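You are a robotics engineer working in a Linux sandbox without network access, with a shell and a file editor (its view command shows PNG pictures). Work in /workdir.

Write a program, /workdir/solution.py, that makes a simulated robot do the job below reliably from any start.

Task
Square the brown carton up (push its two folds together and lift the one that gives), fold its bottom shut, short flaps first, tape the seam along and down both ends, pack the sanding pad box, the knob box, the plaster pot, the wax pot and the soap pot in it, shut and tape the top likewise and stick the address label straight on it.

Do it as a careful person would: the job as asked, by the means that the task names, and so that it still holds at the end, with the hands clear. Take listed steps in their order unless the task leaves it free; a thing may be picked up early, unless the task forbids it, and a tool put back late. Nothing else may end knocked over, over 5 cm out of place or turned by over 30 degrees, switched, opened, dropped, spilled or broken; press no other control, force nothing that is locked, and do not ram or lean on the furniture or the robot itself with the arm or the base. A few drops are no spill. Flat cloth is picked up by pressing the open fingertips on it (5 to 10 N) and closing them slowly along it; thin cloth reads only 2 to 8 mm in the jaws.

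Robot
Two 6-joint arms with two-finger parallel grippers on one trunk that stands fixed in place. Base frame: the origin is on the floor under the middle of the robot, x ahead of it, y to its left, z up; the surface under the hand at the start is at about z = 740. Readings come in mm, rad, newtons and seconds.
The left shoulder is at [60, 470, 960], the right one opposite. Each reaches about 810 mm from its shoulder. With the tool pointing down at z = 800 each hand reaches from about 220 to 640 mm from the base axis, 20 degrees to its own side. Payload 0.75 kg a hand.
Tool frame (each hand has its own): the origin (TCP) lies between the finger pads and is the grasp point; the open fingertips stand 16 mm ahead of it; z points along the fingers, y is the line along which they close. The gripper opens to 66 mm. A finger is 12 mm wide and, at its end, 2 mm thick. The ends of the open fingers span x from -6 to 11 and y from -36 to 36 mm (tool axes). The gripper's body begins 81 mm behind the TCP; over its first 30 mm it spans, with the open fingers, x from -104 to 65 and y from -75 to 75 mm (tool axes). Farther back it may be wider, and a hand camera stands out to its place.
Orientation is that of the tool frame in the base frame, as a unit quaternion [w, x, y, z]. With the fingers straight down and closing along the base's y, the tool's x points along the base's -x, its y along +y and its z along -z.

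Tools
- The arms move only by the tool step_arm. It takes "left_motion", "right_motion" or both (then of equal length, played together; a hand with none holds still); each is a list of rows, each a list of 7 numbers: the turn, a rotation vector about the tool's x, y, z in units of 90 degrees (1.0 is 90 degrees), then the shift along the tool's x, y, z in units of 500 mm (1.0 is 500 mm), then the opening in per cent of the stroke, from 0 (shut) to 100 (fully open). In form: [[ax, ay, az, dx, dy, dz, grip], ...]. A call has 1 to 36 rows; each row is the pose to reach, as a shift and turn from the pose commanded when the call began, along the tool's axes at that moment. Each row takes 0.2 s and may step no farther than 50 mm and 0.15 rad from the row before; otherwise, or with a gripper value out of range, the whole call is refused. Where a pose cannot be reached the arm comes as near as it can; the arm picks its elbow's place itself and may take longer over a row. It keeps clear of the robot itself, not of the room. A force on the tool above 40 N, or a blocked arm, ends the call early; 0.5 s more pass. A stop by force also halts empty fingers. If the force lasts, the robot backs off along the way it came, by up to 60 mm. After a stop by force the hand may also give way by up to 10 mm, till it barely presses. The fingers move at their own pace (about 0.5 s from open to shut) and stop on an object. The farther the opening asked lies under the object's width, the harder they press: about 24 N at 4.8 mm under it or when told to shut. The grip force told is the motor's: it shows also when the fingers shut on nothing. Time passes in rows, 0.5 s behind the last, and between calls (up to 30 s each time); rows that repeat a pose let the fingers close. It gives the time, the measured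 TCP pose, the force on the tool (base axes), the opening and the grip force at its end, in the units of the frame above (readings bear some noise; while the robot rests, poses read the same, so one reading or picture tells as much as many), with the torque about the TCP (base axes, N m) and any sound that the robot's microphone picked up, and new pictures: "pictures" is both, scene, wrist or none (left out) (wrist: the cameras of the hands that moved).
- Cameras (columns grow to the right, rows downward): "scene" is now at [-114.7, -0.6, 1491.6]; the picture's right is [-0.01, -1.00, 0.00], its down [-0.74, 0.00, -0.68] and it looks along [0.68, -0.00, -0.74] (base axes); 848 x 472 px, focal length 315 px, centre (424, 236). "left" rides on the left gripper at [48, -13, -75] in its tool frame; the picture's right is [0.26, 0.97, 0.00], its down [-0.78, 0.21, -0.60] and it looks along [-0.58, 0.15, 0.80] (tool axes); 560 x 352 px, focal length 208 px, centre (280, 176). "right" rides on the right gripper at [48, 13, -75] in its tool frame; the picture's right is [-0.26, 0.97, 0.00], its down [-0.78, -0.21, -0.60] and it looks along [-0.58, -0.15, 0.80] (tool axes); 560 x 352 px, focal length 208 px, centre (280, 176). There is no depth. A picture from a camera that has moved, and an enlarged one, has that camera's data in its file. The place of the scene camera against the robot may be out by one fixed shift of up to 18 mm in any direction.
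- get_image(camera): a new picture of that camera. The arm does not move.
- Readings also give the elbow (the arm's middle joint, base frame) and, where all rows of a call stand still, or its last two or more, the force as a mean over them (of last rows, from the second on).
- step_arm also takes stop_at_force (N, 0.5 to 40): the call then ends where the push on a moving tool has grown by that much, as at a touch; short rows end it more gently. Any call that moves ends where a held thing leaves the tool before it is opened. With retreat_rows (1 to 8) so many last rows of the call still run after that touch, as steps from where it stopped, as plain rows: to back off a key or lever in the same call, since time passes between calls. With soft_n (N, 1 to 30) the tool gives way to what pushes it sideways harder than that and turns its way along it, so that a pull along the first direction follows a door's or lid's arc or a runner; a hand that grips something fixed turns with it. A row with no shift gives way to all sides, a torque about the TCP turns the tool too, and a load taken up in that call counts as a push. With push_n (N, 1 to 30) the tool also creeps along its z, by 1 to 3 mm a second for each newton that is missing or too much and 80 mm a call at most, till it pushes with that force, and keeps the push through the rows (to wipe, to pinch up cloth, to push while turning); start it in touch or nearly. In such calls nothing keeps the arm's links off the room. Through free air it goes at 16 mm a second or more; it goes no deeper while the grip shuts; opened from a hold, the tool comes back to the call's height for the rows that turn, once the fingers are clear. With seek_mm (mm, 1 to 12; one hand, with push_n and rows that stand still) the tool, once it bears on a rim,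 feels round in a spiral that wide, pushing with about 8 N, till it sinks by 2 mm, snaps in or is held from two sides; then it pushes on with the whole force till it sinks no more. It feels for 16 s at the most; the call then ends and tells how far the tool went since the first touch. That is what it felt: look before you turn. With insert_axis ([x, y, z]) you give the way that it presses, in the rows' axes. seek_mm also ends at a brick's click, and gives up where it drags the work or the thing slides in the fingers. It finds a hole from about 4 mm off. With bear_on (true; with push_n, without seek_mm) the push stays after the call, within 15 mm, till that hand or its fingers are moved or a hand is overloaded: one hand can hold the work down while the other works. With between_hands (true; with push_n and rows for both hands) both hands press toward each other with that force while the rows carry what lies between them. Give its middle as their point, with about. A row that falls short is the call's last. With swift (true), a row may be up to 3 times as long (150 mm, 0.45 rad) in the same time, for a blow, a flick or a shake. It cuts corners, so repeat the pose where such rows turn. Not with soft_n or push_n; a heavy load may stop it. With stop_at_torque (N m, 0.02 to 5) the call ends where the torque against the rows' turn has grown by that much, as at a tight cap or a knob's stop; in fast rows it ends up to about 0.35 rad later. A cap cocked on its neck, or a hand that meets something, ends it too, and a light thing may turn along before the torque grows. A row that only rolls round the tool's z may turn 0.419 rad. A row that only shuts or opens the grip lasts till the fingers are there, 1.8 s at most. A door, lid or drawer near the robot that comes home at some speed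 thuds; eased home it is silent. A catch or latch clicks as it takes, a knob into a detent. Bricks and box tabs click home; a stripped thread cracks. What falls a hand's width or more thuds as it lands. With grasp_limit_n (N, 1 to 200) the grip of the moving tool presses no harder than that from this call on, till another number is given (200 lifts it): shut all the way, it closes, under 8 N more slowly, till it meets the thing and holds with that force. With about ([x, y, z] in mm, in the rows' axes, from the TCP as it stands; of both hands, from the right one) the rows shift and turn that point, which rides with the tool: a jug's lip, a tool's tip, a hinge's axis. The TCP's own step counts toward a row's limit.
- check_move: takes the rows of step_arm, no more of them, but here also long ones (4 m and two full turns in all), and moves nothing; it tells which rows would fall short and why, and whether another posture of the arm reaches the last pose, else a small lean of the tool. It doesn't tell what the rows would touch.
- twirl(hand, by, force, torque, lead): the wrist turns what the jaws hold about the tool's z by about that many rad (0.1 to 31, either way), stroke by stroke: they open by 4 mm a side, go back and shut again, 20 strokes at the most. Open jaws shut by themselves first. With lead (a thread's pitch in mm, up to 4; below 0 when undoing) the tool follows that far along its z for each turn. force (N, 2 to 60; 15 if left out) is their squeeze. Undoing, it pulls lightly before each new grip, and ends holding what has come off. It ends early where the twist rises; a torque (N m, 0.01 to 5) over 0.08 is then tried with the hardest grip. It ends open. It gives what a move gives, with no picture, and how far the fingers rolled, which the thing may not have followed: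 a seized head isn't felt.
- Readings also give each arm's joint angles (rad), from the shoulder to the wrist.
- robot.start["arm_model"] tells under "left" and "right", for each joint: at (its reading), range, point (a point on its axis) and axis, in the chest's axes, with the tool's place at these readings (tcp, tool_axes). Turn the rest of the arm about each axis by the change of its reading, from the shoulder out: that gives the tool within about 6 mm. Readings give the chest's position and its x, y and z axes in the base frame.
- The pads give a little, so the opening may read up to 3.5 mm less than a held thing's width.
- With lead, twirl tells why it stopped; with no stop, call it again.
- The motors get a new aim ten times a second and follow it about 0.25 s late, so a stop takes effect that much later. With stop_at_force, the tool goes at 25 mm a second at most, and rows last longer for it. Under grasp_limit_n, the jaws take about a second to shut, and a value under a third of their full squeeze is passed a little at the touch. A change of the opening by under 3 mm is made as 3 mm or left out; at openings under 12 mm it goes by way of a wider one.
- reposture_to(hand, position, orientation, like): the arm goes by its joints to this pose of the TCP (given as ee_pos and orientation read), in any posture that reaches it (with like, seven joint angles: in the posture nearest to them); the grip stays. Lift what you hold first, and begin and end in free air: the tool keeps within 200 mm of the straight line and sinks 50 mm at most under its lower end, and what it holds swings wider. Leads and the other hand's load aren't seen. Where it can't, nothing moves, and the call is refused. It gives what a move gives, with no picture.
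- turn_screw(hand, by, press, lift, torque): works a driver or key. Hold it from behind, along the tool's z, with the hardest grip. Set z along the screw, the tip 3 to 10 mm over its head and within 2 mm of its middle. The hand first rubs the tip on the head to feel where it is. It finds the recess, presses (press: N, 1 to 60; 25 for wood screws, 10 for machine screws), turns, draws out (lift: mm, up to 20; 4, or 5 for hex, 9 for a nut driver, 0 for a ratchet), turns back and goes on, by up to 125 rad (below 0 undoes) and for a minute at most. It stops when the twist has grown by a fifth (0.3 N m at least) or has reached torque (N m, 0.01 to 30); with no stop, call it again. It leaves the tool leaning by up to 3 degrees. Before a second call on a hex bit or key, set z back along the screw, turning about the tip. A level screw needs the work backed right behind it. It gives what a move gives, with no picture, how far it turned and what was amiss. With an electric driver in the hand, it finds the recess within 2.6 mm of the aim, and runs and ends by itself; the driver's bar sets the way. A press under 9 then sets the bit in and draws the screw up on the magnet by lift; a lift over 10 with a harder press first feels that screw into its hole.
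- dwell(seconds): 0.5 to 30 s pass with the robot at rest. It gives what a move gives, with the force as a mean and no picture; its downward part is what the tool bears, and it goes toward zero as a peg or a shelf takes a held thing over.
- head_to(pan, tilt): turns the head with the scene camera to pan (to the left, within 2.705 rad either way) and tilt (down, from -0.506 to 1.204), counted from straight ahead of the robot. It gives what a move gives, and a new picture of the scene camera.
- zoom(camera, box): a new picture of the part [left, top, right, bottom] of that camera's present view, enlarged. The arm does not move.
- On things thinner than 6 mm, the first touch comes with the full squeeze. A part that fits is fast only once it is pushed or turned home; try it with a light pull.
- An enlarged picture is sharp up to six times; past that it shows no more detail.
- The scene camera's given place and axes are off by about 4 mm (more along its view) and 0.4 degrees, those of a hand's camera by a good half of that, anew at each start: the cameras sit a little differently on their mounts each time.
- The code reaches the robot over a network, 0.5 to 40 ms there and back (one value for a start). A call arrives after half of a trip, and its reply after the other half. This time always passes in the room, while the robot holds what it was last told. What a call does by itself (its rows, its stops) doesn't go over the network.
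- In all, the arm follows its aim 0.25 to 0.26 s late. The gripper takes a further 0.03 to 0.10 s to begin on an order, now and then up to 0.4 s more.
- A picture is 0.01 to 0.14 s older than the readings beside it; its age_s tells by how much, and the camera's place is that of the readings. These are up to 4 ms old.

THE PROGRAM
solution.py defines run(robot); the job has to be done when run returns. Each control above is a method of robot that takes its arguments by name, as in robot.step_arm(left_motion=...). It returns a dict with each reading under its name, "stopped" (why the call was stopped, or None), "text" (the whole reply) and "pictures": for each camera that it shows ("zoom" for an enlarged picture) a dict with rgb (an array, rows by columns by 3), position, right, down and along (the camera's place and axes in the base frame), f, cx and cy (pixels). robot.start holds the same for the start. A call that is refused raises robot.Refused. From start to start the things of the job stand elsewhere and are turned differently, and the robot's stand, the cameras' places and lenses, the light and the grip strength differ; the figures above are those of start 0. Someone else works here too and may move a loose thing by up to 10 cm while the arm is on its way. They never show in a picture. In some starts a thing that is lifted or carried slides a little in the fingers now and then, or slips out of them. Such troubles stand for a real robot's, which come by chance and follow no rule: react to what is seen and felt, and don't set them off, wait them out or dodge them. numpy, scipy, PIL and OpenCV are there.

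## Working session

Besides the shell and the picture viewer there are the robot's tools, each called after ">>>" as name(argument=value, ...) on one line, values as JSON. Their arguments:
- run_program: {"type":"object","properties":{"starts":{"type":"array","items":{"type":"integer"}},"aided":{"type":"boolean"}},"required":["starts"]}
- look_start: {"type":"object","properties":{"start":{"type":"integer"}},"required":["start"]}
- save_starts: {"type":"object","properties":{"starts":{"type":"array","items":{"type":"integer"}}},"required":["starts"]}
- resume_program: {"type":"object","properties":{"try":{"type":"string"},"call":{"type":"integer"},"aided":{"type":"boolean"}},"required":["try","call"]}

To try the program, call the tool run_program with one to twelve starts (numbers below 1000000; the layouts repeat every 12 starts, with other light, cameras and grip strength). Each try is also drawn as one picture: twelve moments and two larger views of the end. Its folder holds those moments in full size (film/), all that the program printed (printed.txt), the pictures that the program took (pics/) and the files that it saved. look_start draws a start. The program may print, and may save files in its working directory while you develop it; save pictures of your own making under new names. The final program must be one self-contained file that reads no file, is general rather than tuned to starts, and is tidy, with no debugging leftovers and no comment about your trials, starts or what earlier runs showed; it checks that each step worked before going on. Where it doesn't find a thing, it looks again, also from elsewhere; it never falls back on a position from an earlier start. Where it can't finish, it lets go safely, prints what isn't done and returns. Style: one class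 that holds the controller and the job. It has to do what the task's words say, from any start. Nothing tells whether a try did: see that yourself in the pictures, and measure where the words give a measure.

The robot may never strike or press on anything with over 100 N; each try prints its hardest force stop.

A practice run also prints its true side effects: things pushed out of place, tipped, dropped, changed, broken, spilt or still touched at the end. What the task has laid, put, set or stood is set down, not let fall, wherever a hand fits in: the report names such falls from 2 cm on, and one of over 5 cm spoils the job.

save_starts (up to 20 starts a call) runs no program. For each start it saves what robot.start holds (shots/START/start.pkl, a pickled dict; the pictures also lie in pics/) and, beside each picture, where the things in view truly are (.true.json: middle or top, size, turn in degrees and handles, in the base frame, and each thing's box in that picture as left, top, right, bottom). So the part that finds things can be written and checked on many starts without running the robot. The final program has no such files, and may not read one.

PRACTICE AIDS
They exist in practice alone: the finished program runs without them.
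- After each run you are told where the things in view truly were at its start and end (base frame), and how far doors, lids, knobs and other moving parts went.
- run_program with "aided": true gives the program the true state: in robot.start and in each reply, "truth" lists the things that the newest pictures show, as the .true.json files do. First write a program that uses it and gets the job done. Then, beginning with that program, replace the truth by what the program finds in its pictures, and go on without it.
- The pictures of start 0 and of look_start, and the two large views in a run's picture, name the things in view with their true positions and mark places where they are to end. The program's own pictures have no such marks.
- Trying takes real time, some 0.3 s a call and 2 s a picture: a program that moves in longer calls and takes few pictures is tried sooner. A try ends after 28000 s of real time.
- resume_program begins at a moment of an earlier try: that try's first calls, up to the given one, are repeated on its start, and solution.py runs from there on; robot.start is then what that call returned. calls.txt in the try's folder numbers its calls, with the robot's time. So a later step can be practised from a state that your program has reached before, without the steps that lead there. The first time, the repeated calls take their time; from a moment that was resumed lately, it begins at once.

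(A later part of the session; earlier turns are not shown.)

```bash
cd /workdir; cat src/55_fold.py src/60_tape.py src/70_pack.py src/90_run.py
```

```text
    # ---------------------------------------------------------------- turning the carton over

    @staticmethod
    def per_hand(stages):
        """A list of way points for both hands, as one path for each hand."""
        return {hand: [stage[hand] for stage in stages] for hand in stages[0]}

    @staticmethod
    def pinch(centre, height, azimuth, roll=90, depth=28, grip=0.0, dips=(0, -25)):
        """Both hands on the ends of two short flaps, which reach to 131 mm from this middle of the carton."""
        R = turn(Z, azimuth) @ turn(X, -roll)
        return {hand: tip_at(vec(*centre, TABLE + height) + R @ vec(-SIDE[hand] * 121.75, depth - 131, 0),
                             R @ frame(heading(90, dip), x=-Z), grip) for hand, dip in zip(HANDS, dips)}

    def stand_up(self, sleeve):
        """Take the lying sleeve by its short bottom flaps, stand it bottom up and turn it to the work place."""
        start, azimuth, middle = sleeve.p[:2], azimuth_of(sleeve.R[:, 0]), vec(385, -15)
        approach = [self.pinch(start, height, azimuth, 0, depth, 80, (dip, dip))
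                    for height, depth, dip in ((210, -25, 30), (132, -16, 26), (122, 20, 22), (88.5, 28, 20))]
        rolling = [self.pinch(start + f * (middle - start), 88.5 * np.cos(f * np.pi / 2) + 135 * np.sin(f * np.pi / 2)
                              + 36 * np.sqrt(f * (1 - f)), azimuth + f * wrap(-90 - azimuth), 90 * f, dips=(20, 20))
                   for f in np.linspace(0, 1, 7)]
        self.enter(**self.per_hand(approach + rolling), grip=80)
        self.move(**approach[1])
        self.settle(*HANDS, within=2.5)
        self.move(**self.per_hand(approach[2:]), step=15)
        self.move(**rolling[0])
        self.move(**self.per_hand(rolling[1:-1]), step=20, swing=5)
        self.move(**rolling[-1], step=8, swing=3)
        self.move(Way(grip=45.0), Way(grip=45.0))
        self.move(**self.pinch(middle, 135, -90, grip=45.0))
        self.carry_round(middle, 135, -90, WORK_PLACE)

    def carry_round(self, start, height, azimuth, goal):
        """Shut the fingers on the upright short flaps and set the carton down at the goal and the work's azimuth."""
        path = [self.pinch(start + f * (goal - start), height + up, azimuth + f * (WORK_AZIMUTH - azimuth))
                for f, up in ((0, 0), (0, 12), (0.25, 12), (0.5, 12), (0.75, 12), (1, 12), (1, -1))]
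        self.move(**path[0])
        self.rep('regripped'); self.state('regripped', 'r0')
        self.move(**self.per_hand(path[1:-1]), step=20, swing=5)
        self.move(**path[-1], step=5)
        self.rep('down'); self.state('down', 'r1')
        self.move(Way(grip=60.0), Way(grip=60.0))
        self.move(**self.pinch(goal, height, WORK_AZIMUTH, depth=-40, grip=60.0), step=20)

    def turn_over(self, carton):
        """Take two opposite corners of the carton in the open fingers and roll it over about that diagonal."""
        diagonal, middle, line = unit((-101.5, 64, 0)), vec(410, -15), 102.0

        def corners(centre, height, azimuth, f=0.0, force=6.0, out=0.0):
            R = turn(Z, azimuth - azimuth_of(diagonal)) @ turn(diagonal, -180 * f)
            return {hand: tip_at(vec(*centre, TABLE + height) + SIDE[hand] * (120 + out) * R @ diagonal,
                                 R @ frame(heading(48 - 90 * SIDE[hand], 34 - 68 * f), x=Z), 100.0,
                                 -SIDE[hand] * force * R @ diagonal) for hand in HANDS}

        start, azimuth, low = carton.p[:2], azimuth_of(carton.R @ diagonal), 82
        high = WALL + FLAP - low
        approach = [corners(start, height, azimuth, 0, 0, out) for height, out in ((290, 62), (high, 50), (high, 12))]
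        rolling = [corners(start, high + 25, azimuth)]
        rolling += [corners(middle, np.interp(f, [0, 0.2, 0.6, 1], [175, 218, 218, 115]), line, f)
                    for f in np.linspace(0, 1, 13)]
        leave = [corners(middle, height, line, 1, force, out)
                 for height, force, out in ((low + 1, 6, 0), (low + 2, 0, 0), (low + 5, 0, 45), (200, 0, 65), (290, 0, 40))]
        self.enter(**self.per_hand(approach + rolling + leave), grip=100.0)
        self.move(**self.per_hand(approach[:2]))
        self.move(**approach[2], step=15)
        self.settle(*HANDS, within=2.5)
        self.move(**self.per_hand([corners(start, high, azimuth, 0, force) for force in (0, 3, 6)]), step=4)
        self.rep('clamped'); self.state('clamped', 'v0')
        self.move(**self.per_hand(rolling[:2]), step=14)
        self.rep('lifted'); self.state('lifted', 'v1')
        self.move(**self.per_hand(rolling[2:8]), step=14)
        self.rep('half'); self.state('half', 'v2')
        self.move(**self.per_hand(rolling[8:]), step=14)
        self.rep('over'); self.state('over', 'v3')
        self.move(**leave[0], step=6)
        self.rep('down'); self.state('down', 'v4')
        self.move(**self.per_hand(leave[1:3]), step=12)
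        self.move(**self.per_hand(leave[3:]))
        azimuth = line + azimuth_of(diagonal) - 360
        above = [self.pinch(middle, 53, azimuth, depth=depth, grip=100.0) for depth in (-45, -18, 28)]
        self.enter(**self.per_hand(above))
        self.move(**above[1])
        self.settle(*HANDS, within=2.5)
        self.move(**above[2], step=15)
        self.carry_round(middle, 53, azimuth, PACK_PLACE)

    # ---------------------------------------------------------------- folding the flaps

    @staticmethod
    def fork(rim, hand, tip, roll, gap, dip=36, finger=-1, push=(0, 0, 0), splay=0, flap=-1):
        """The open fingers astride the near (-1) or far (1) long flap, pointing in from the hand's own end.

        tip is where the inner (-1) or outer (1) finger ends: so far in from the end, in from the hinge of the
        long flap and above it; push is along the same axes. A roll lifts the outer finger over the inner one.
        """
        axes, sense = np.c_[SIDE[hand] * rim.R[:, 0], -flap * rim.R[:, 1], Z], SIDE[hand] * flap
        R = frame(heading(azimuth_of(axes[:, 0]) + SIDE[hand] * splay, dip), x=-Z) @ turn(Z, sense * roll)
        return tip_at(rim.p + axes @ (tip - vec(120, 85, 0)), R, gap / 0.66, axes @ push,
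                      vec(2, sense * finger * gap / 2, 16))

    def fold_flaps(self, rim):
        """Fold the short flaps and hold them down until a long one lies on them; the left hand ends holding all."""
        def both(*arguments, **options):
            return {hand: self.fork(rim, hand, *arguments, **options) for hand in HANDS}

        def short(angle, radius, roll, force=0.0):
            c, s = np.cos(np.radians(angle)), np.sin(np.radians(angle))
            return both((radius * s - 7 * c, 44, radius * c + 9 * s - 4), roll, 66, push=(force * c, 0, -force * s),
                        splay=np.interp(angle, [-15, 60], [8, 0]))

        def far_long(angle, roll, force, gap=66, radius=64):
            c, s = np.cos(np.radians(angle)), np.sin(np.radians(angle))
            return self.fork(rim, 'left', (65, radius * s - 4 * c, radius * c + 6 * s), roll, gap, 42, 1,
                             (0, force * c, -force * s), flap=1)

        S = lambda tag: (self.rep(tag), self.state(tag, 'f' + tag, rim.p, (360, 360, 260)), DRY or self.tpose())
        shorts = [short(-8, 135, 5), short(-15, 50, 10), short(0, 48, 10), short(30, 45, 15, 2), short(60, 40, 20, 4),
                  short(85, 36, 25, 6), both((31, 44, -3), 30, 66, push=(0, 0, -14))]
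        near_long = [self.fork(rim, 'right', (31, 44, -3), roll, gap, push=(0, 0, -14))
                     for roll, gap in ((50, 66), (65, 66), (80, 66), (92, 66), (92, 50))]
        leave = [both((31, 50, 8), 25, 66), both((-25, 56, 40), 20, 66), both((-30, 75, 120), 0, 66)]
        self.enter(**self.per_hand(shorts + leave[:2]), grip=100.0)
        self.move(**shorts[1])
        self.settle(*HANDS, within=2.5)
        self.move(**self.per_hand(shorts[2:]), step=10)
        S('1')
        self.move(right=near_long[:2], swing=4, ramp=True)
        S('2')
        self.move(right=near_long[2:4], swing=4, ramp=True)
        S('3')
        self.move(right=near_long[4:], swing=4, ramp=True)
        S('4'); self.save('near')
        self.move(left=self.per_hand(leave)['left'][:2], step=12)
        self.move(left=[leave[2]['left'], far_long(-10, -20, 0, radius=120), far_long(-18, -20, 0)])
        S('5')
        self.move(left=[far_long(0, -25, 0), far_long(20, -25, 1), far_long(45, -25, 3), far_long(60, -20, 4)], step=10)
        S('6')
        self.move(left=far_long(60, 0, 6), swing=4)
        S('7')
        self.move(right=[self.fork(rim, "right", tip, 92, 62, splay=splay) for tip, splay in (((29, 46, 3), 0), ((-18, 46, 28), 3), ((-40, 10, 50), 15))], step=12)
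        S('8')
        self.move(left=self.fork(rim, 'left', (60, 85, 3), 0, 56, 42, 0, (0, 0, -12)), step=8, ramp=True)
        S('9')

    # ---------------------------------------------------------------- taping

    @staticmethod
    def over_handle(gun, height, grip=None, back=0.0):
        """The right hand over the lying gun's handle, with its large camera towards the handle's end."""
        return Way(gun.p + gun.R @ (HANDLE + vec(back, 0, height)), frame(-Z, x=gun.R[:, 0]), grip)

    def take_gun(self, gun):
        """Lift the gun by its handle; its head sinks until the handle rests against the gripper."""
        path = [self.over_handle(gun, height, 70.0) for height in (230, 55, -6)]
        self.enter(right=path, grip=70.0)
        self.move(right=path[1])
        self.settle('right')
        self.move(right=path[2], step=12)
        self.settle('right')
        self.move(right=Way(grip=0.0))
        self.rep('gripped', ['right'])
        for back, height in ((15, 60), (45, 120), (75, 165), (75, 200), (75, 260)):
            self.move(right=self.over_handle(gun, height, back=back), step=12)
            self.gun_state(f'g{height}')

    def gun_way(self, roller, travel, tilt, push=0 * Z):
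        """The way point that holds the gun's roller there, with the handle leading at this tilt."""
        s, c = np.sin(np.radians(tilt)), np.cos(np.radians(tilt))
        R = np.c_[-s * Z - c * travel, c * Z - s * travel, np.cross(Z, travel)] @ self.held.R.T
        return tip_at(roller, R, None, push, self.held.p + self.held.R @ ROLLER)

    def put_gun_back(self, gun):
        """Set the gun's head on the table and lower the handle until the gun lies where it lay."""
        arm = self.arms['right']
        path = [self.over_handle(gun, height, back=back) for back, height in ((80, 260), (80, 165), (80, 135))]
        self.enter(right=path)
        self.move(right=path[1], step=20)
        self.settle('right', within=3)
        self.move(right=path[2], step=8)
        arm.weight, arm.contact, self.held = 0.0, np.zeros(3), None
        self.move(right=[self.over_handle(gun, height, back=back) for back, height in ((41, 92), (14, 46), (2, 8))], step=10)
        self.settle('right', within=3)
        self.gun_state('p0')
        self.move(right=self.over_handle(gun, -4), step=4)
        self.gun_state('p1')
        self.move(right=Way(grip=70.0))
        self.gun_state('p2')
        self.move(right=self.over_handle(gun, 150), step=20)

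    def draw_tape(self, rim):
        """Roll the tape up the right end, along the seam and down the left end, and tear it off there."""
        u, aside = rim.R[:, 0], np.zeros(3)

        def roller(along, up, tilt, inward=0.0, down=0.0):
            return self.gun_way(rim.p + rim.R @ (vec(along, 0, up) + aside), -u, tilt,
                                rim.R @ vec(-np.sign(along) * inward, 0, -down))

        def roll(*stages, step=5):
            self.move(right=[roller(*stage) for stage in stages], step=step)
            aside[1] -= 0.7 * (self.point('right', self.arms['right'].contact) - rim.p) @ rim.R[:, 1]
            print(self.n, stages[-1], (self.point('right', self.arms['right'].contact) - rim.p) @ rim.R, aside[1].round())

        def steady(along, across, up, azimuth, force=0.0):
            return tip_at(rim.p + rim.R @ vec(along, across, up), frame(heading(azimuth, 45), x=-Z), 0.0, -force * Z)

        end = dict(size=(160, 160, 160), at=rim.p - 125 * u - 20 * Z)
        self.move(right=[roller(175, -20, 85), roller(150, -58, 85)], step=15)
        self.settle('right')
        roll((135.5, -58, 85), (135.5, -58, 85, 4), step=4)
        roll((135.5, -8, 85, 4))
        roll((135.5, 0, 85, 3.5), (132, 8.5, 84, 2.5, 4), (123.5, 12, 80, 0, 6), step=4)
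        roll((114, 12, 55, 0, 8), (90, 12, 55, 0, 8), step=4)
        roll((54, 12, 55, 0, 8))
        self.move(left=[self.fork(rim, 'left', (42, 85, 18), 0, 56, 42, 0), self.fork(rim, 'left', (20, 100, 40), 0, 0, 42, 0),
                        steady(-60, 90, 40, -80), steady(-10, 66, 25, -90)], step=15)
        self.move(left=steady(-10, 62, 0, -90, 10), step=6)
        roll((-30, 12, 55, 0, 8), step=8)
        roll((-105, 12, 48, 0, 8), step=8)
        self.save('edge')
        roll((-123.5, 12, 44, 0, 8), (-133, 9, 40, 0, 6), (-136, 2, 40, 0, 3), step=4)
        self.roll_state('t0', rim, **end)
        roll((-135.5, 0, 40, 5, 1))
        self.roll_state('t1', rim, **end)
        roll((-135.5, -25, 40, 5), step=4)
        roll((-135.5, -55, 40, 5), step=4)
        self.roll_state('t2', rim, **end)
        roll((-135.5, -55, 58, 3))
        self.move(right=[roller(-175, -50, 65), roller(-215, 10, 80)], step=10)
        self.move(left=steady(-10, 90, 40, -90), right=roller(-200, 50, 85))

    # ---------------------------------------------------------------- packing

    @staticmethod
    def hand_outline(gap):
        """Points on the underside of the gripper, from between the fingertips and in the tool's axes."""
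        fingers = [(x * (6 + back / 3), y * (gap / 2 + 2 + 0.36 * back), -back)
                   for x, y, back in product((-1, 0, 1), (-1, 1), range(0, 80, 10))]
        rail = product((-24, 20), range(-75, 76, 15), [-88])
        cameras = [*product((38, 63), (-25, 0), [-82]), *product([-103], (-22, 22), [-112])]
        return np.array([*fingers, *rail, *cameras], float)

    @staticmethod
    def room_round(good, pose, points):
        """How near these points come to a standing good."""
        q = np.abs((points - pose.p) @ pose.R)
        beyond = np.hypot(q[:, 0], q[:, 1]) - good.size[0] / 2 if good.round else (q[:, :2] - vec(*good.size[:2]) / 2).max(1)
        return np.maximum(beyond, points[:, 2] - pose.p[2] - good.size[2]).min()

    def plan_packing(self, good, standing, carton):
        """The way points that take a good, from the side where the hand has most room, and set it in its place."""
        pose, lift = standing[good], max(14, good.size[2] - 21) * Z
        u, up = carton.R[:, 0], WALL + FLAP
        target = carton.p + carton.R @ good.place + lift
        R = carton.R @ frame(heading(good.yaw, 90 - good.lean), x=-heading(good.yaw))
        clear = TABLE + up + 6 - (self.hand_outline(0) @ R.T)[48:, 2].min()
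        inside = [tip_at(vec(*target[:2], TABLE + up + 22) + lift - 20 * u, turn(carton.R[:, 1], -14) @ R),
                  tip_at(vec(*target[:2], clear), R), tip_at(target + 9 * Z, R), tip_at(target, R)]
        options = []
        for side, more in product(range(0, 360, 15 if good.round else 180 if good.size[0] > 60 else 90), (0, 10)):
            azimuth = azimuth_of(pose.R[:, 0]) + side
            R = frame(heading(azimuth, 90 - good.lean - more), x=-heading(azimuth))
            width = good.size[0 if side % 180 else 1]
            before = pose.p + lift - 70 * R[:, 2]
            points = np.concatenate([tip + self.hand_outline(66) @ R.T for tip in np.linspace(before, pose.p + lift, 6)])
            room = min([self.room_round(other, standing[other], points) for other in standing if other != good] + [20])
            high = tip_at(vec(*pose.p[:2], TABLE + 150) + lift, R)
            path = [tip_at(vec(*before[:2], TABLE + 150) + lift, R), tip_at(before, R), tip_at(pose.p + lift, R), high]
            margin = ease('left', path + self.carry(high, inside[0]) + inside)
            if margin > 0:
                options.append((room + 40 * min(margin, 0.3) - 2 * more, width, path))
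        if not options:
            raise Trouble(f'the {good.name} is out of reach')
        return *max(options, key=lambda option: option[0])[1:], inside

    @staticmethod
    def carry(start, end):
        """A way from over the goods to over the carton, which rises above the flaps first."""
        spin = from_rotvec(rotvec(end.R @ start.R.T) / 4)
        return [Way(vec(*(0.75 * start.p + 0.25 * end.p)[:2], end.p[2]), spin @ start.R), end]

    def pack(self, good, standing, carton):
        width, path, inside = self.plan_packing(good, standing, carton)
        print(good.name, 'az', round(azimuth_of(-path[0].R[:, 0])), [np.degrees(inverse('left', *w[:2])).round() for w in (path[2], inside[0], inside[3])])
        self.enter(left=path, grip=100.0)
        self.move(left=path[1])
        self.settle('left')
        self.look_from('left') and self.keep(self.look_from('left'), 'w' + good.name[:4])
        self.move(left=path[2], step=15)
        self.settle('left')
        self.move(left=Way(grip=0.0))
        self.rep('gripped', ['left'])
        self.move(left=[path[0]] + self.carry(path[0], inside[0]))
        self.move(left=inside[1], step=20)
        self.settle('left')
        self.state('in', 'a' + good.name[:4], carton.p + 100 * Z, (250, 250, 200))
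        self.move(left=inside[2], step=15)
        self.settle('left')
        self.move(left=inside[3], step=3)
        self.rep('down', ['left'])
        self.move(left=Way(grip=min(100.0, (width + 9) / 0.66)))
        self.move(left=inside[1], step=15)
        self.move(left=[inside[0], self.carry(path[0], inside[0])[0]])

def run(robot):
    Packer(robot).work()
```

```bash
cd /workdir; cat dev/harness.py dev/mk.sh dev/off.py dev/ov.py dev/lay.py dev/dry.py dev/e1.py dev/mont.py; sed -n '/^def exp\|^def run/,$p' runs/054_start6/solution.py | tail -80
```

```text
# ======================= dev harness =======================
import json, pickle, time, os
from PIL import Image
np.set_printoptions(precision=1, suppress=True, linewidth=200)
_log = open('log.txt', 'w', buffering=1)
_print = print; DRY = False; OBST = {}
def print(*a): _print(*a, file=_log)
class _P(pickle.Pickler):
    def persistent_id(s, o): return (type(o).__name__, tuple(o)) if isinstance(o, tuple) and hasattr(o, '_fields') else None
class _U(pickle.Unpickler):
    def persistent_load(s, i): return globals()[i[0]](*i[1])
class Dev(Packer):
    def __init__(s, robot, load=None):
        s.n = 0; s.truth = {}; s.t0 = time.time()
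        Packer.__init__(s, robot); s.note(robot.start)
        if load: s.__dict__.update(_U(open('/workdir/runs/' + load + '.pkl', 'rb')).load())
        for a in s.arms.values(): a.__dict__.setdefault('weight', 0.0); a.__dict__.setdefault('contact', np.zeros(3))
    def note(s, o):
        for t in o.get('truth') or []: s.truth[t['name']] = t
    def call(s, control, **k):
        o = Packer.call(s, control, **k); s.n += 1; s.note(o)

        if o.get('stopped'): print(f'   [{s.n}] STOPPED', o['stopped'][:200])
        elif control == 'step_arm':
            for l in o['text'].split('\n'):
                if l.strip() and not l.startswith(('t:', 'stops so', 'left_', 'right_', 'chest', 'head', 'left joints', 'right joints')): print(f'   [{s.n}] !!', l[:200])
        return o
    def save(s, name):
        with open(name + '.pkl', 'wb') as f: _P(f).dump({k: v for k, v in s.__dict__.items() if k not in ('robot', 'reading', 't0', 'dbg')})
        print('saved', name, 'at call', s.n, 't', s.reading['t'], 'wall', round(time.time() - s.t0))
    def keep(s, view, name):
        Image.fromarray(view.rgb).save(name + '.png'); pickle.dump((tuple(view._replace(rgb=None)), s.truth), open(name + '.view', 'wb')); return view
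    def rep(s, tag='', hs=HANDS):
        t = f'[{s.n}] {tag}'
        for h in hs:
            p, R = s.pose(h); w = s.arms[h].way
            t += f' | {h[0]} tip{s.point(h)} e{p - w.p} {np.degrees(np.linalg.norm(rotvec(R @ w.R.T))):.1f}d F{vec(*s.reading[h + "_ft_force"]).round()} w{s.width(h)}'
        print(t.replace('  ', ' ').replace('  ', ' '))
    def state(s, tag='', name=None, centre=(430, 0, 850), size=(330, 480, 250)):
        s.truth = {k: v for k, v in s.truth.items() if 'carton' not in k}
        v = s.look_at(vec(*centre), size)
        if name: s.keep(v, name)
        t = s.truth; x = tag + ' '; c = t.get('brown carton')
        if c: x += f"carton {c['centre']} yaw {c['yaw']} tilt {c['tilt']} "
        x += ' '.join(''.join(w[0] for w in k.split()[2:4]) + ':' + str(round(v['now'])) for k, v in sorted(t.items()) if 'now' in v)
        print('    ', x); return v
    def tpose(s):
        t = s.truth; l, r = t.get('brown carton left wall'), t.get('brown carton right wall')
        if not (l and r):
            c = t['brown carton']; print('       only', c['centre'], c['yaw']); return
        l, r = vec(*l['centre']), vec(*r['centre']); m = (l + r) / 2 + vec(1.5, -2.3, 0); m[2] = TABLE
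        print('       pose', m, round(azimuth_of(r - l), 1)); return Way(m, turn(Z, azimuth_of(r - l)))
    def gun_state(s, name, size=400):
        s.rep(name, ['right'])
        if DRY: return
        p, R = s.pose('right'); s.truth.pop('red tape gun', None)
        s.keep(s.look_at(p + R @ vec(30, 0, 30), (size * .7, size, size * .7)), name); t = s.truth.get('red tape gun')
        if t:
            c, h = vec(*t['centre']) + vec(1.5, -2.3, 0), vec(*t['handles'][0]) + vec(1.5, -2.3, 0)
            print('      gun', t['centre'], t['yaw'], t['tilt'], t['handles'], t['size'], 'in tool', (c - p) @ R, (h - p) @ R)
    def roll_state(s, name, rim, size=(110, 110, 70), at=None):
        if DRY: return
        p, R = s.pose('right'); s.truth.pop('red tape gun', None); r = p + R @ s.arms['right'].contact
        s.keep(s.look_at(r + 15 * rim.R[:, 0] if at is None else at, size), name); t = s.truth.get('red tape gun')
        x = f"[{s.n}] {name} roller {(r - rim.p) @ rim.R} F{(vec(*s.reading['right_ft_force']) @ rim.R).round()} w{s.width('right')}"
        if t:
            c, h = vec(*t['centre']) + vec(1.5, -2.3, 0), vec(*t['handles'][0]) + vec(1.5, -2.3, 0)
            x += f" low {t['foot_top_z'][0]} tilt {t['tilt']} in tool {(c - p) @ R} {(h - p) @ R}"
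        c = s.truth['brown carton']; x += f" C{c['centre']} {c['yaw']} {c['tilt']} " + ' '.join(str(s.truth.get(f'brown carton {k} bottom flap', {}).get('now')) for k in ('front', 'back'))
        print(x)
    def tgoods(s):
        t = s.truth
        return {g: Way(vec(t[g.name]['centre'][0] + 1.5, t[g.name]['centre'][1] - 2.3, BOARD), turn(Z, t[g.name]['yaw'])) for g in GOODS}
    def where(s, carton):
        print('      ', ' '.join(f"{g.name[:4]}{((vec(*t['centre']) + vec(1.5, -2.3, -g.size[2] / 2) - carton.p) @ carton.R).round()} t{t['tilt']}" for g in GOODS if (t := s.truth.get(g.name))))
#!/bin/bash
# mk.sh [exp files] -> dev build; no args -> final build
cd /workdir
if [ $# -eq 0 ]; then cat src/[0-9]*.py > solution.py; else cat src/[0-8]*.py dev/harness.py "$@" > solution.py; fi
python -m py_compile solution.py
# offline use: from off import *
import glob, os, sys, pickle, json
os.chdir('/workdir')
exec(''.join(open(f).read() for f in sorted(glob.glob('src/[0-8]*.py'))))
from PIL import Image
np.set_printoptions(precision=1, suppress=True, linewidth=200)
P = Packer.__new__(Packer)
def loadview(f):
    v, truth = pickle.load(open(f + '.view', 'rb')); return View(np.array(Image.open(f + '.png').convert('RGB')), *v[1:]), truth
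def draw(view, lines, im=None, col=(0, 255, 0)):
    im = view.rgb.copy() if im is None else im
    for a, b in project(view, lines): cv2.line(im, tuple(((a - .5) * 16).astype(int)), tuple(((b - .5) * 16).astype(int)), col, 1, cv2.LINE_AA, 4)
    return im
def fmt(q): return (np.degrees(q)).round().astype(int).tolist()
def follow(h, path):
    span=max(np.linalg.norm(w.p-w.R[:,2]*199.7-SHOULDER*vec(1,SIDE[h],1)) for w in path)
    try: return f'ease {ease(h,path):.2f} span {span:.0f} '+' '.join(str(fmt(inverse(h,w.p,w.R))).replace(' ','') for w in (path if len(path)<4 else [path[0],path[len(path)//2],path[-1]]))
    except Trouble: return f'UNREACH span {span:.0f}'
import sys; sys.path.insert(0,'/workdir/dev'); from off import *
def boxlines(c,yaw,s):
    R=turn(Z,yaw); V=[vec(*c)+R@(vec(*k)*vec(*s)/2) for k in product((-1,1),repeat=3)]
    return np.array([(V[i],V[j]) for i in range(8) for j in range(i) if bin(i^j).count('1')==1])
if __name__=='__main__':
  for i,f in enumerate(sys.argv[1:]):
    v,t=loadview(f); im=v.rgb.copy()
    for g in GOODS:
        if g.name in t: draw(v,boxlines(vec(*t[g.name]['centre'])+vec(1.5,-2.3,0),t[g.name]['yaw'],g.size),im)
    print(t['knob box'])
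    Image.fromarray(im).save(f'tmp/o{i}.png')
import sys; sys.path.insert(0,'/workdir/dev'); from off import *
ims=[]
for s in range(12):
    T={}
    for f in glob.glob(f'shots/{s}/pics/*.true.json'):
        d=json.load(open(f)); 
        for t in (d if isinstance(d,list) else d['things']): T[t['name']]=t
    if s==0: print(list(T))
    im=np.full((330,640,3),255,np.uint8); px=lambda p:(int(320-p[1]*.5),int(430-p[0]*.5))
    def poly(c,yaw,pts,col): R=turn(Z,yaw); cv2.polylines(im,[np.array([px(vec(*c)+R@vec(*p,0)) for p in pts])],True,col,1)
    rect=lambda a,b:[(-a/2,-b/2),(a/2,-b/2),(a/2,b/2),(-a/2,b/2)]
    c=T['brown carton']; poly(c['centre'],c['yaw'],[(-120,-131),(291,-135),(291,135),(-120,131)],(150,80,0)); poly(c['centre'],c['yaw'],[(-235,-58),(-120,-58),(-120,-8),(-235,-8)],(0,0,255)); poly(c['centre'],c['yaw'],[(291,-50),(340,-50),(340,-16),(291,-16)],(0,0,255))
    for n,t in T.items():
        if 'carton' in n and 'leaflet' not in n: continue
        if 'gun' in n:
            poly(t['centre'],t['yaw'],[(38+53*np.cos(a),9.5+53*np.sin(a)) for a in np.arange(20)*.314],(255,100,0)); poly(t['centre'],t['yaw'],[(-153,-30),(150,-60),(150,-40),(-153,-8)],(255,0,0)); continue
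        poly(t['centre'],t['yaw'],rect(*t['size'][:2]),(0,120,0))
    cv2.line(im,(0,307),(640,307),(0,0,0)); cv2.putText(im,f"{s} {c['centre'][:2]} {c['yaw']}",(5,15),0,.5,(0,0,0)); ims.append(im)
Image.fromarray(np.vstack([np.hstack(ims[i:i+3]) for i in range(0,12,3)])).save('tmp/m.png')
"""kinematic dry run of solution.py (dev build): python dev/dry.py"""
import os, sys, builtins, traceback
os.chdir('/workdir/tmp'); G={'__name__':'sol'}
src=open('/workdir/solution.py').read().replace("def print(*a): _print(*a, file=_log)","")
exec(compile(src,'solution.py','exec'),G); globals().update({k:v for k,v in G.items() if not k.startswith('__')})
def hull(h,q,grip):
    """spheres (centre, radius) of the hand and forearm"""
    p,R=forward(h,q); g=grip*.33; S=[]
    for s in (-1,1):
        for z,r in ((14,3),(0,7),(-20,12),(-45,20)): S.append((vec(2,s*(g+r),z),r))
        for y in (20,55): S.append((vec(0,s*y,-88),21))
    S+=[(vec(55,-13*SIDE[h],-78),13),(vec(35,-8*SIDE[h],-95),10),(vec(-82,0,-110),32),(vec(-40,0,-125),22),(vec(0,0,-130),28),(vec(0,0,-165),32),(vec(0,0,-200),36)]
    held=getattr(F.b,'held',None)
    if h=='right' and held is not None:
        S+=[(held.p+held.R@vec(38+28*np.cos(a),9.5+28*np.sin(a),0),27) for a in np.arange(6)*1.047]+[(held.p+held.R@vec(141.5,-50.5,c),12) for c in (-16,0,16)]+[(held.p+held.R@vec(a,b,0),14) for a,b in ((-140,-18.5),(-110,-18.5),(100,-25))]
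    C=[p+R@c for c,r in S]; r=[r for c,r in S]
    W=p-R[:,2]*199.7; E=SHOULDER*vec(1,SIDE[h],1)+about(2,-SIDE[h]*q[0])@about(1,q[1])@UPPER_ARM
    for f in (.15,.3,.45,.6,.8,1): C.append(W+f*(E-W)); r.append(32)
    return np.array(C),np.array(r,float)
F=SimpleNamespace(b=None)
class Fake:
    def __init__(s):
        s.q={h:PARKED.copy() for h in HANDS}; s.g={h:100. for h in HANDS}; s.t=0; s.n=0; s.start=s.reply(); s.obst=None; s.b=None
    def reply(s,stopped=None):
        o=dict(t=round(s.t,1),stopped=stopped,text='')
        for h in HANDS:
            p,R=forward(h,s.q[h]); x,y,z,w=Rotation.from_matrix(R).as_quat()
            o.update({h+'_ee_pos':p,h+'_orientation':[w,x,y,z],h+'_joint angles':np.insert(s.q[h],2,0),h+'_grip_width':s.g[h]*.66,h+'_ft_force':[0,0,0],h+'_gripper_force':0,h+'_moment':[0,0,0]})
        return o
    def dwell(s,seconds): s.t+=seconds; return s.reply()
    def step_arm(s,**k):
        s.n+=1; rows={h:k[h+'_motion'] for h in HANDS if h+'_motion' in k}; P0={h:forward(h,s.q[h]) for h in rows}; bad={}
        def flag(key,v): bad[key]=min(bad.get(key,1e9),v)
        N=len(next(iter(rows.values()))); prev=dict(P0)
        for i in range(N):
            for h in rows:
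                r=np.array(rows[h][i]); p,R=P0[h][0]+P0[h][1]@r[3:6]*500,P0[h][1]@from_rotvec(r[:3]*np.pi/2)
                if np.linalg.norm(p-prev[h][0])>50 or np.linalg.norm(rotvec(R.T@prev[h][1]))>.15: flag(h+' ROWSTEP',-np.linalg.norm(p-prev[h][0]))
                prev[h]=p,R; q=inverse(h,p,R)
                if abs(q-s.q[h]).max()>.4: flag(h+' jump',-abs(q-s.q[h]).max())
                s.q[h]=q; s.g[h]=r[6]
                m=np.minimum(q-JOINT_MIN,JOINT_MAX-q)
                if m.min()<.05: flag(h+f' limit{m.argmin()+1}',m.min())
                sp=np.linalg.norm(p-R[:,2]*199.7-SHOULDER*vec(1,SIDE[h],1))
            H={h:hull(h,s.q[h],s.g[h]) for h in HANDS}
            d=(np.linalg.norm(H['left'][0][:,None]-H['right'][0][None],axis=2)-H['left'][1][:,None]-H['right'][1][None]).min()
            if d<15: flag('HANDS',d)
            for h in rows:
                C,r=H[h]; d=(np.linalg.norm(np.maximum(C[:,[0,2]]-(190,833),0),axis=1)-r).min()
                if d<22: flag(h+' deck',d)
                d=(C[:,2]-r)[C[:,0]>240].min(initial=999)-740
                if d<-1: flag(h+' table',d)
                swinging=any(f.name=='swing_to' for f in traceback.extract_stack())
                for name,(c,az,size,always) in G['OBST'].items():
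                    if not (swinging or always): continue
                    L=(C-vec(*c,TABLE+size[2]/2))@turn(Z,az)
                    d=(np.linalg.norm(np.maximum(abs(L)-vec(*size)/2,0),axis=1)-r).min()
                    if d<(20 if swinging else 5): flag(h+' '+name,d)
        s.t+=N*.2+.5
        if bad:
            fr=[f for f in traceback.extract_stack() if f.filename=='solution.py' and f.name not in ('call','move','shift','touch','swing_to','enter','park','settle')][-1]
            print(f'  dry[{s.n}] {fr.name}:{fr.lineno}',{k:round(float(v),2) for k,v in bad.items()})
        return s.reply('touch' if 'stop_at_force' in k else None)
def fmt(q): return np.degrees(q).round().astype(int).tolist()
F=Fake(); init=Dev.__init__
def dinit(s,robot,load=None):
    init(s,robot,load); F.b=s
    if load:
        for h in HANDS: F.q[h]=s.arms[h].q.copy(); F.g[h]=s.arms[h].grip; s.arms[h].offset=np.zeros(6); s.arms[h].bias=np.zeros(6)
        s.reading=F.reply()
        for h in HANDS: s.arms[h].command=s.read_pose(h)
Dev.__init__=dinit; G['DRY']=True; G['DEAD_BAND']=0*DEAD_BAND
for n in ('state','rep','save','keep','look_at','look_from','calibrate','settle'): setattr(Dev,n,lambda *a,**k:None)
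en=Packer.enter
def enter(s,left=None,right=None,grip=None):
    for h,path in zip(HANDS,(left,right)):
        if path is not None and ease(h,path)<0:
            sys.path.insert(0,'/workdir/dev'); from off import follow
            print('  no posture',h,follow(h,path))
    return en(s,left,right,grip)
Packer.enter=enter
try: G['run'](F); print('dry ok t',round(F.t),'calls',F.n,{h:fmt(F.q[h]) for h in HANDS})
except Trouble as e:
    import traceback; print('dry TROUBLE',e,[(f.name,f.lineno) for f in traceback.extract_tb(e.__traceback__)][1:])
def run(robot):
    b=Dev(robot); t=time.process_time(); b.calibrate(); b.save('cal'); print('cpu',time.process_time()-t)
    for h in HANDS: print(h,b.arms[h].offset*1000,b.arms[h].mount*[1,1,1,1e3,1e3,1e3])
    print(b.scene_error*[1,1,1,1e3,1e3,1e3],[ (np.linalg.norm(b.dbg[4](b.dbg[3],[p]),axis=1)<1).sum().item() for p in b.dbg[2]])
    b.keep(b.true_scene_view(b.overview,b.scene_error),'all')
    b.keep(b.look_at(vec(450,0,TABLE),(480,640,0)),'flat')
    b.keep(b.look_at(vec(500,390,780),(460,380,80)),'goods')
    b.keep(b.look_at(vec(440,-390,780),(440,400,80)),'right')
    standing=b.tgoods(); carton=Way(vec(*PACK_PLACE,TABLE),turn(Z,-40))
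    for g in GOODS:
        try: width,path,inside=b.plan_packing(g,standing,carton)
        except Trouble as e: print(e); continue
        b.enter(left=path,grip=100.); b.move(left=path[1]); b.keep(b.look_from('left'),'w'+g.name[:3]); b.move(left=path[0])
    T=b.truth['red tape gun']; gun=Way(vec(*T['centre']),turn(Z,T['yaw']))
    b.enter(right=[b.over_handle(gun,h) for h in (150,0)],grip=100.); b.move(right=b.over_handle(gun,75)); b.keep(b.look_from('right'),'wgun')
import sys
from PIL import Image, ImageDraw
# mont.py out cols width files...
out,cols,w=sys.argv[1],int(sys.argv[2]),int(sys.argv[3]); ims=[Image.open(f).convert('RGB') for f in sys.argv[4:]]
ims=[i.resize((w,int(i.height*w/i.width)),Image.LANCZOS) for i in ims]; h=max(i.height for i in ims)
W=Image.new('RGB',(w*cols,h*((len(ims)+cols-1)//cols)))
for k,i in enumerate(ims):
    ImageDraw.Draw(i).text((3,3),sys.argv[4+k].split('/')[-1],fill=(0,255,255)); W.paste(i,((k%cols)*w,(k//cols)*h))
W.save(out)
def run(robot):
    b=Dev(robot,'052_start6/label'); OBST['carton']=((391,-51),-35,(247,177,186),0); OBST['gun']=((470,-290),0,(130,160,56),1)
    R=turn(Z,-35); lab=Way(vec(391.5,-50.8,928)-42*R[:,1],R); print(lab.p)
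    def grip(g,up,back=0,lift=0,rel=75,dip=12):
        z=heading(rel,dip); return tip_at(lab.p+lab.R@(vec(-45,-17,up)-back*z),lab.R@turn(Z,2)@turn(Y,-lift)@frame(z,y=-Z),g)
    def rub(u,w,up=0,f=0):
        return tip_at(lab.p+lab.R@vec(u,w,up),lab.R@frame(heading(-25,55),y=heading(-25)*YS),0.,-f*Z)
    YS=max((1,-1),key=lambda s:ease('left',[tip_at(lab.p,R@frame(heading(-25,55),y=heading(-25)*s))]*2))
    def S(n):
        b.rep(n)
        if DRY: return
        b.keep(b.look_at(lab.p,(140,140,90)),'s'+n); t=b.truth['address label']; print('     ',(vec(*t['centre'])+vec(1.5,-2.3,0)-lab.p)@R,t['yaw'],t['tilt'],t['foot_top_z'])
    b.shift(right=90*Z); b.enter(right=[grip(0.,90,lift=10,dip=4),grip(0.,10)]); b.move(right=grip(0.,40,lift=10,dip=4)); b.settle('right')
    b.move(right=[grip(0.,18,lift=6,dip=6),grip(0.,8,dip=10)],step=4); b.settle('right')
    b.enter(left=[rub(0,22,90),rub(50,22)],grip=0.); b.move(left=rub(0,22,12)); b.settle('left'); S('0'); b.save('over')
    b.move(left=[rub(0,22),rub(0,22,0,4),rub(0,22,0,4)],step=4); S('1')
    b.move(left=rub(50,22,0,4),step=8); S('2')
    b.move(left=[rub(50,22,12),rub(5,5,12),rub(5,5),rub(5,5,0,4),rub(30,5,0,4)],step=8); S('3')
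    b.move(right=grip(20.,13,dip=10),ramp=True,step=2)
    b.move(right=grip(20.,13,15,dip=10),step=5); S('4')
    b.move(right=grip(20.,13,45,dip=10),step=5); S('5')
    b.move(left=[rub(30,5,12),rub(0,22,60)]); S('6'); b.save('laid')
```

```bash
cd /workdir; python dev/mont.py tmp/m.png 3 620 runs/055_start{0,1,2,3,4,5,7,8,9,10,11}/goods.png; for s in 0 1 2 3 4 5 7 8 9 10 11; do echo $s; head -5 runs/055_start$s/log.txt | cut -c1-170; done
```

```text
0
saved cal at call 29 t 35.1 wall 71
cpu 9.729200238
left [  3.3   0.9  10.  -46.9 -18.3  12. ] [ 7.1  2.8 -7.9  2.7  3.5 -1.2]
right [-11.5  17.2 -20.4  29.8   2.6  13.5] [ 8.6 -0.5 -7.9  9.3  0.6  0.6]
[-11.3  -3.6   6.8  -0.5  -3.9   7.4] [69, 149, 190, 250, 63, 142, 248, 216, 95, 262, 85, 115, 72, 198]
1
saved cal at call 29 t 35.8 wall 72
cpu 9.640118507
left [ -7.7  -1.4   3.6  28.2 -19.8 -12.3] [-0.4 -1.5  1.3  4.2 -2.8  0.5]
right [-4.3  6.5 -9.1  2.7  3.2 26.2] [ 0.8 -0.5  0.3  4.5 -1.5  0.4]
[-12.7  -5.    5.8   3.6   4.4  -0.2] [192, 146, 205, 133, 116, 33, 310, 158, 217, 230, 200, 177, 193, 181]
2
saved cal at call 29 t 35.5 wall 71
cpu 9.782242117000001
left [ 13.3  22.  -26.8 -19.  -24.4 -44.9] [  6.8  -1.3 -11.   -6.   -0.8  -0.2]
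right [-15.1   6.   -2.9 -23.5  32.4 -17.8] [ 4.1  1.9 -3.2  4.  -3.5 -0.2]
[  0.4   3.3  16.2  -3.6   1.4 -16.3] [99, 141, 218, 133, 148, 37, 258, 159, 51, 177, 157, 143, 245, 174]
3
saved cal at call 29 t 35.0 wall 69
cpu 9.764631748
left [-16.5  12.8 -16.   37.  -16.2 -24.7] [ 3.2  0.9  2.8 -3.4 -4.  -0.2]
right [-30.8   5.8 -10.6  71.5  -8.1  15.6] [ 0.2 -1.5  0.2  1.2 -2.3  0.5]
[ 7.6  7.8 -3.9  1.2  0.8 -3.5] [181, 181, 239, 214, 108, 83, 322, 252, 248, 252, 201, 213, 186, 225]
4
saved cal at call 29 t 34.9 wall 72
cpu 9.745454678
left [ 26.3  26.6 -16.9 -98.4   4.3  -5.3] [ 4.3  0.7 -4.9 -1.7 -0.3 -0.1]
right [ 10.4  21.7 -28.5 -20.9  39.7  79.6] [ 2.7  1.5  1.5  1.1 -5.8  0.7]
[ 3.5 -4.   4.4  6.7  1.  -2.7] [107, 162, 157, 110, 10, 1, 349, 178, 151, 191, 89, 128, 169, 221]
5
saved cal at call 29 t 31.7 wall 61
cpu 9.533191937
left [ -9.1  11.2 -11.1   4.3 -27.9  12.9] [ 4.5  0.4 -4.9 -0.8  0.9 -0.5]
right [-18.3  18.4 -21.9  24.1  -7.4  69.4] [ 1.3 -1.1 -4.3  0.3 -4.7  0.8]
[ -3.8  -4.6  11.2 -11.9  -0.7  -0.2] [190, 194, 281, 164, 185, 29, 311, 216, 168, 164, 208, 84, 219, 205]
7
saved cal at call 29 t 36.1 wall 73
cpu 9.691745819000001
left [ -1.3   0.1  -1.5  26.7 -56.   25.3] [ 2.3  1.7 -1.8 -2.  -1.1 -0.7]
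right [-19.7  -4.4   6.6  20.3  -8.   -2.7] [-1.1  1.9 -2.8  1.7  4.2 -0.6]
[ 14.3   5.7  -3.1   1.5   2.3 -12. ] [161, 203, 263, 216, 173, 90, 356, 228, 225, 201, 213, 185, 183, 221]
8
saved cal at call 29 t 35.8 wall 71
cpu 9.450599846000001
left [-28.   -1.    3.8  60.3 -10.1 -20.4] [ 0.4 -2.7 -2.6  1.1 -0.8  0.7]
right [-10.   10.1 -16.6  27.6   4.3  36.9] [-1.1 -0.3 -3.8 -0.5 -0.9  0.6]
[ 6.5 -2.  -2.6 -2.6 -6.1  1.8] [190, 102, 233, 79, 85, 39, 328, 95, 213, 147, 215, 152, 209, 158]
9
saved cal at call 29 t 35.1 wall 77
cpu 9.552873127
left [-23.3   9.3  -9.5  18.3  30.7 -16.5] [-0.3 -0.  -2.1 -2.9 -7.8 -0.1]
right [ 20.2   8.6 -12.4 -23.6 -26.4  11.7] [ 1.1 -0.7 -1.6 -5.2 -1.7 -0.3]
[ 8.5 -7.  -1.4  1.6 -2.1 21.8] [145, 222, 130, 252, 54, 156, 240, 333, 178, 251, 170, 176, 145, 219]
10
saved cal at call 29 t 35.5 wall 69
cpu 9.091407358
left [-10.9   5.   -6.5  51.  -19.1  -2.9] [ 1.  -2.8  1.9 -1.8  0.1  0.4]
right [-19.1   5.2  -6.2  22.2  31.2  27.6] [-0.2  1.3 -3.5  2.   0.5  0.1]
[ 9.9 -1.7 -5.3 -0.7 -7.5 -0.6] [147, 191, 108, 181, 65, 90, 212, 223, 139, 177, 200, 166, 162, 182]
11
saved cal at call 29 t 35.5 wall 74
cpu 9.615239776000001
left [ 18.1   5.8  -0.8 -27.5 -18.2  18.6] [ 0.5 -0.8 -0.7  2.3  2.5 -0. ]
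right [-16.9  -0.7   4.4  17.   27.1 -17. ] [ 2.4 -0.1 -2.7 -3.5 -2.3  0.2]
[ -5.5  10.5  -1.5  -7.2  -0.7 -11.8] [154, 168, 193, 202, 104, 126, 327, 302, 137, 199, 159, 185, 158, 197]
```

View /workdir/tmp/m.png

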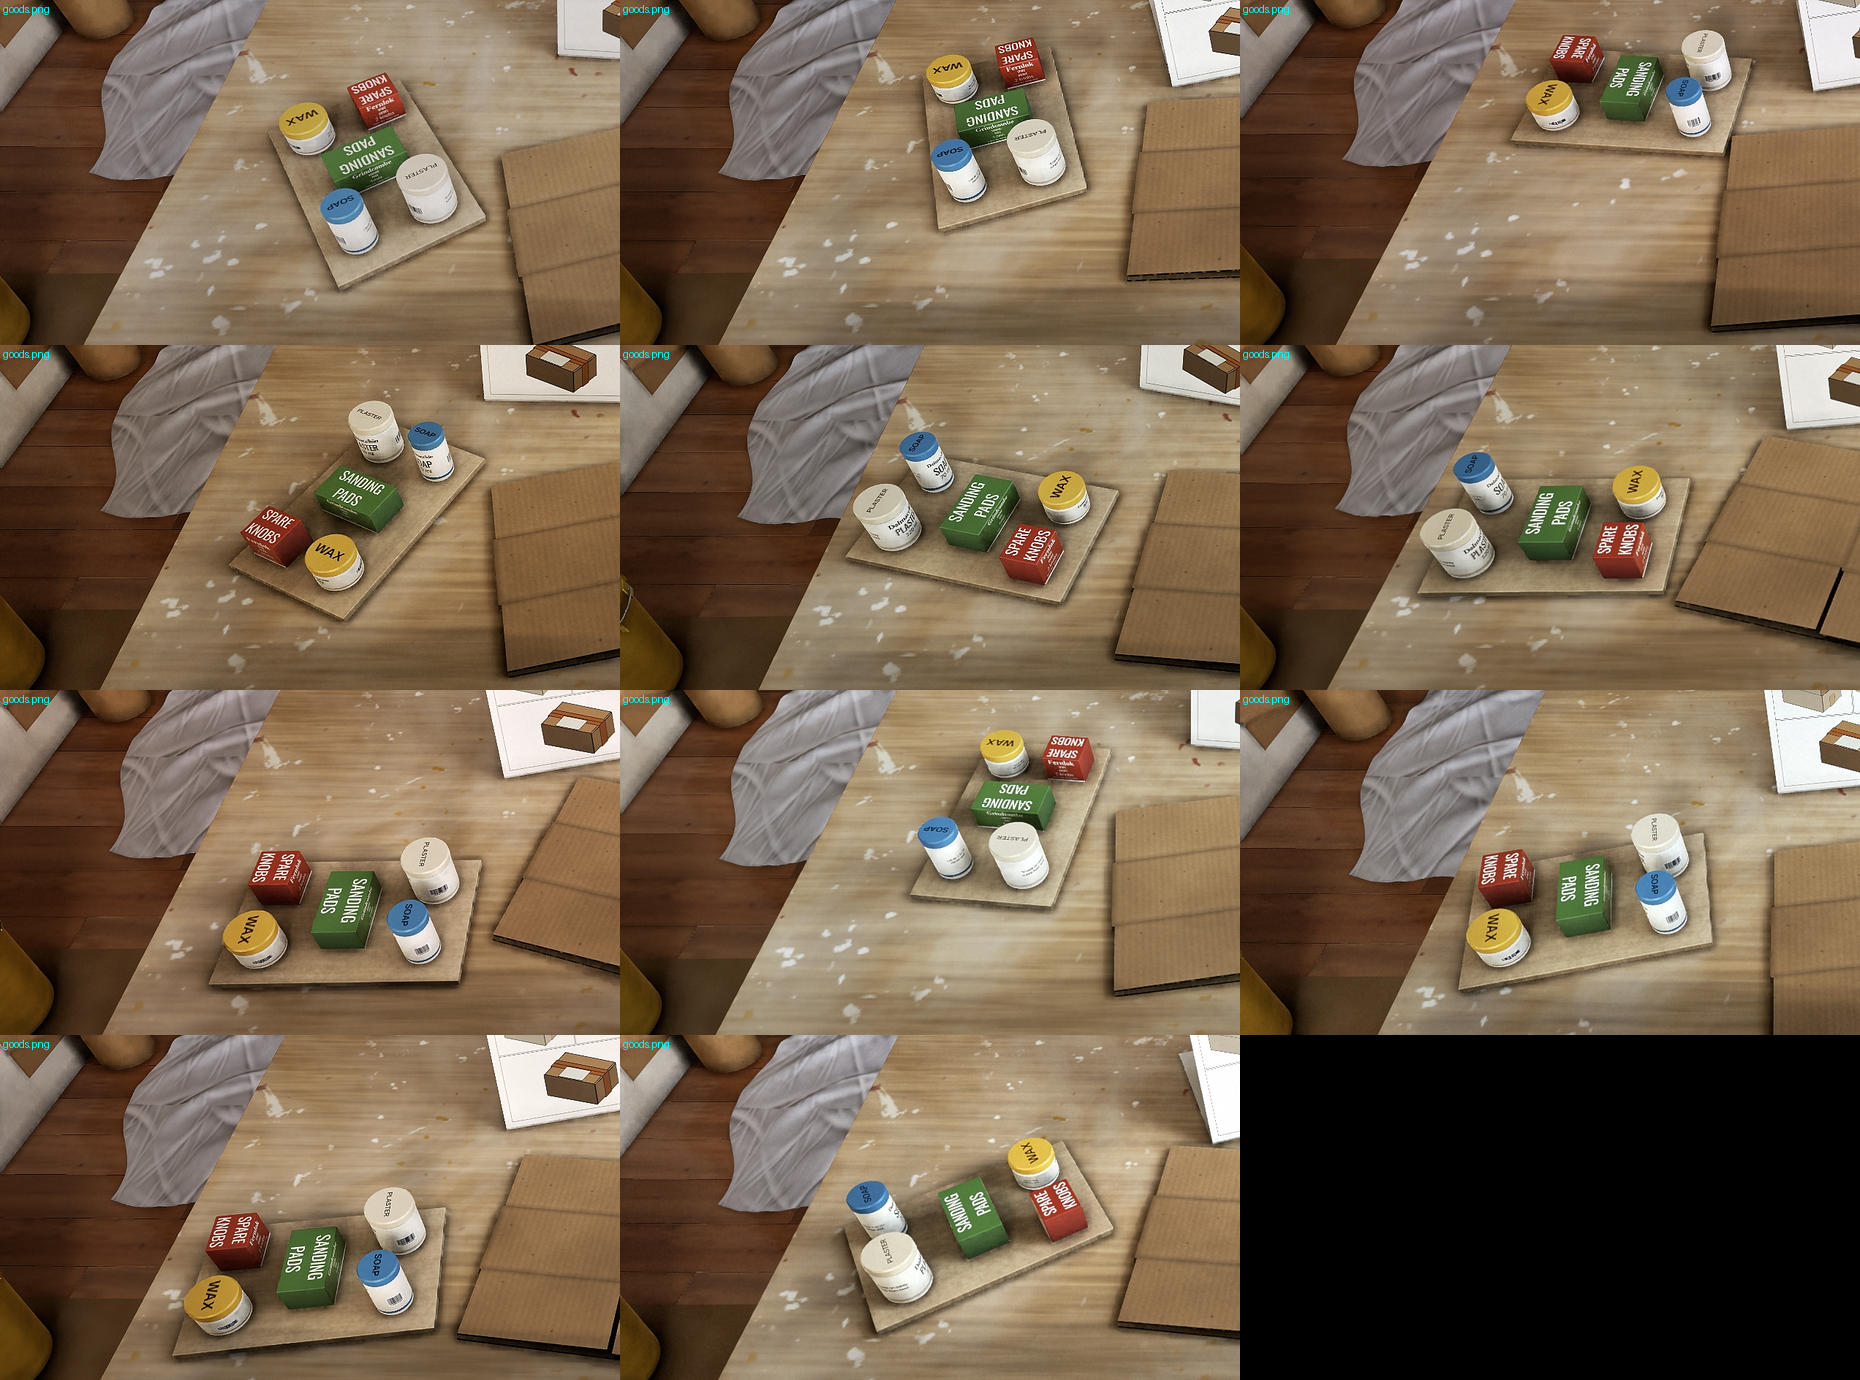

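```bash
cd /workdir; python dev/mont.py tmp/m.png 3 600 runs/055_start{0,2,4,7,9,11}/right.png  runs/055_start{0,2,9}/wgun.png runs/055_start{0,2,9}/wpla.png
```

```text
(no output)
```

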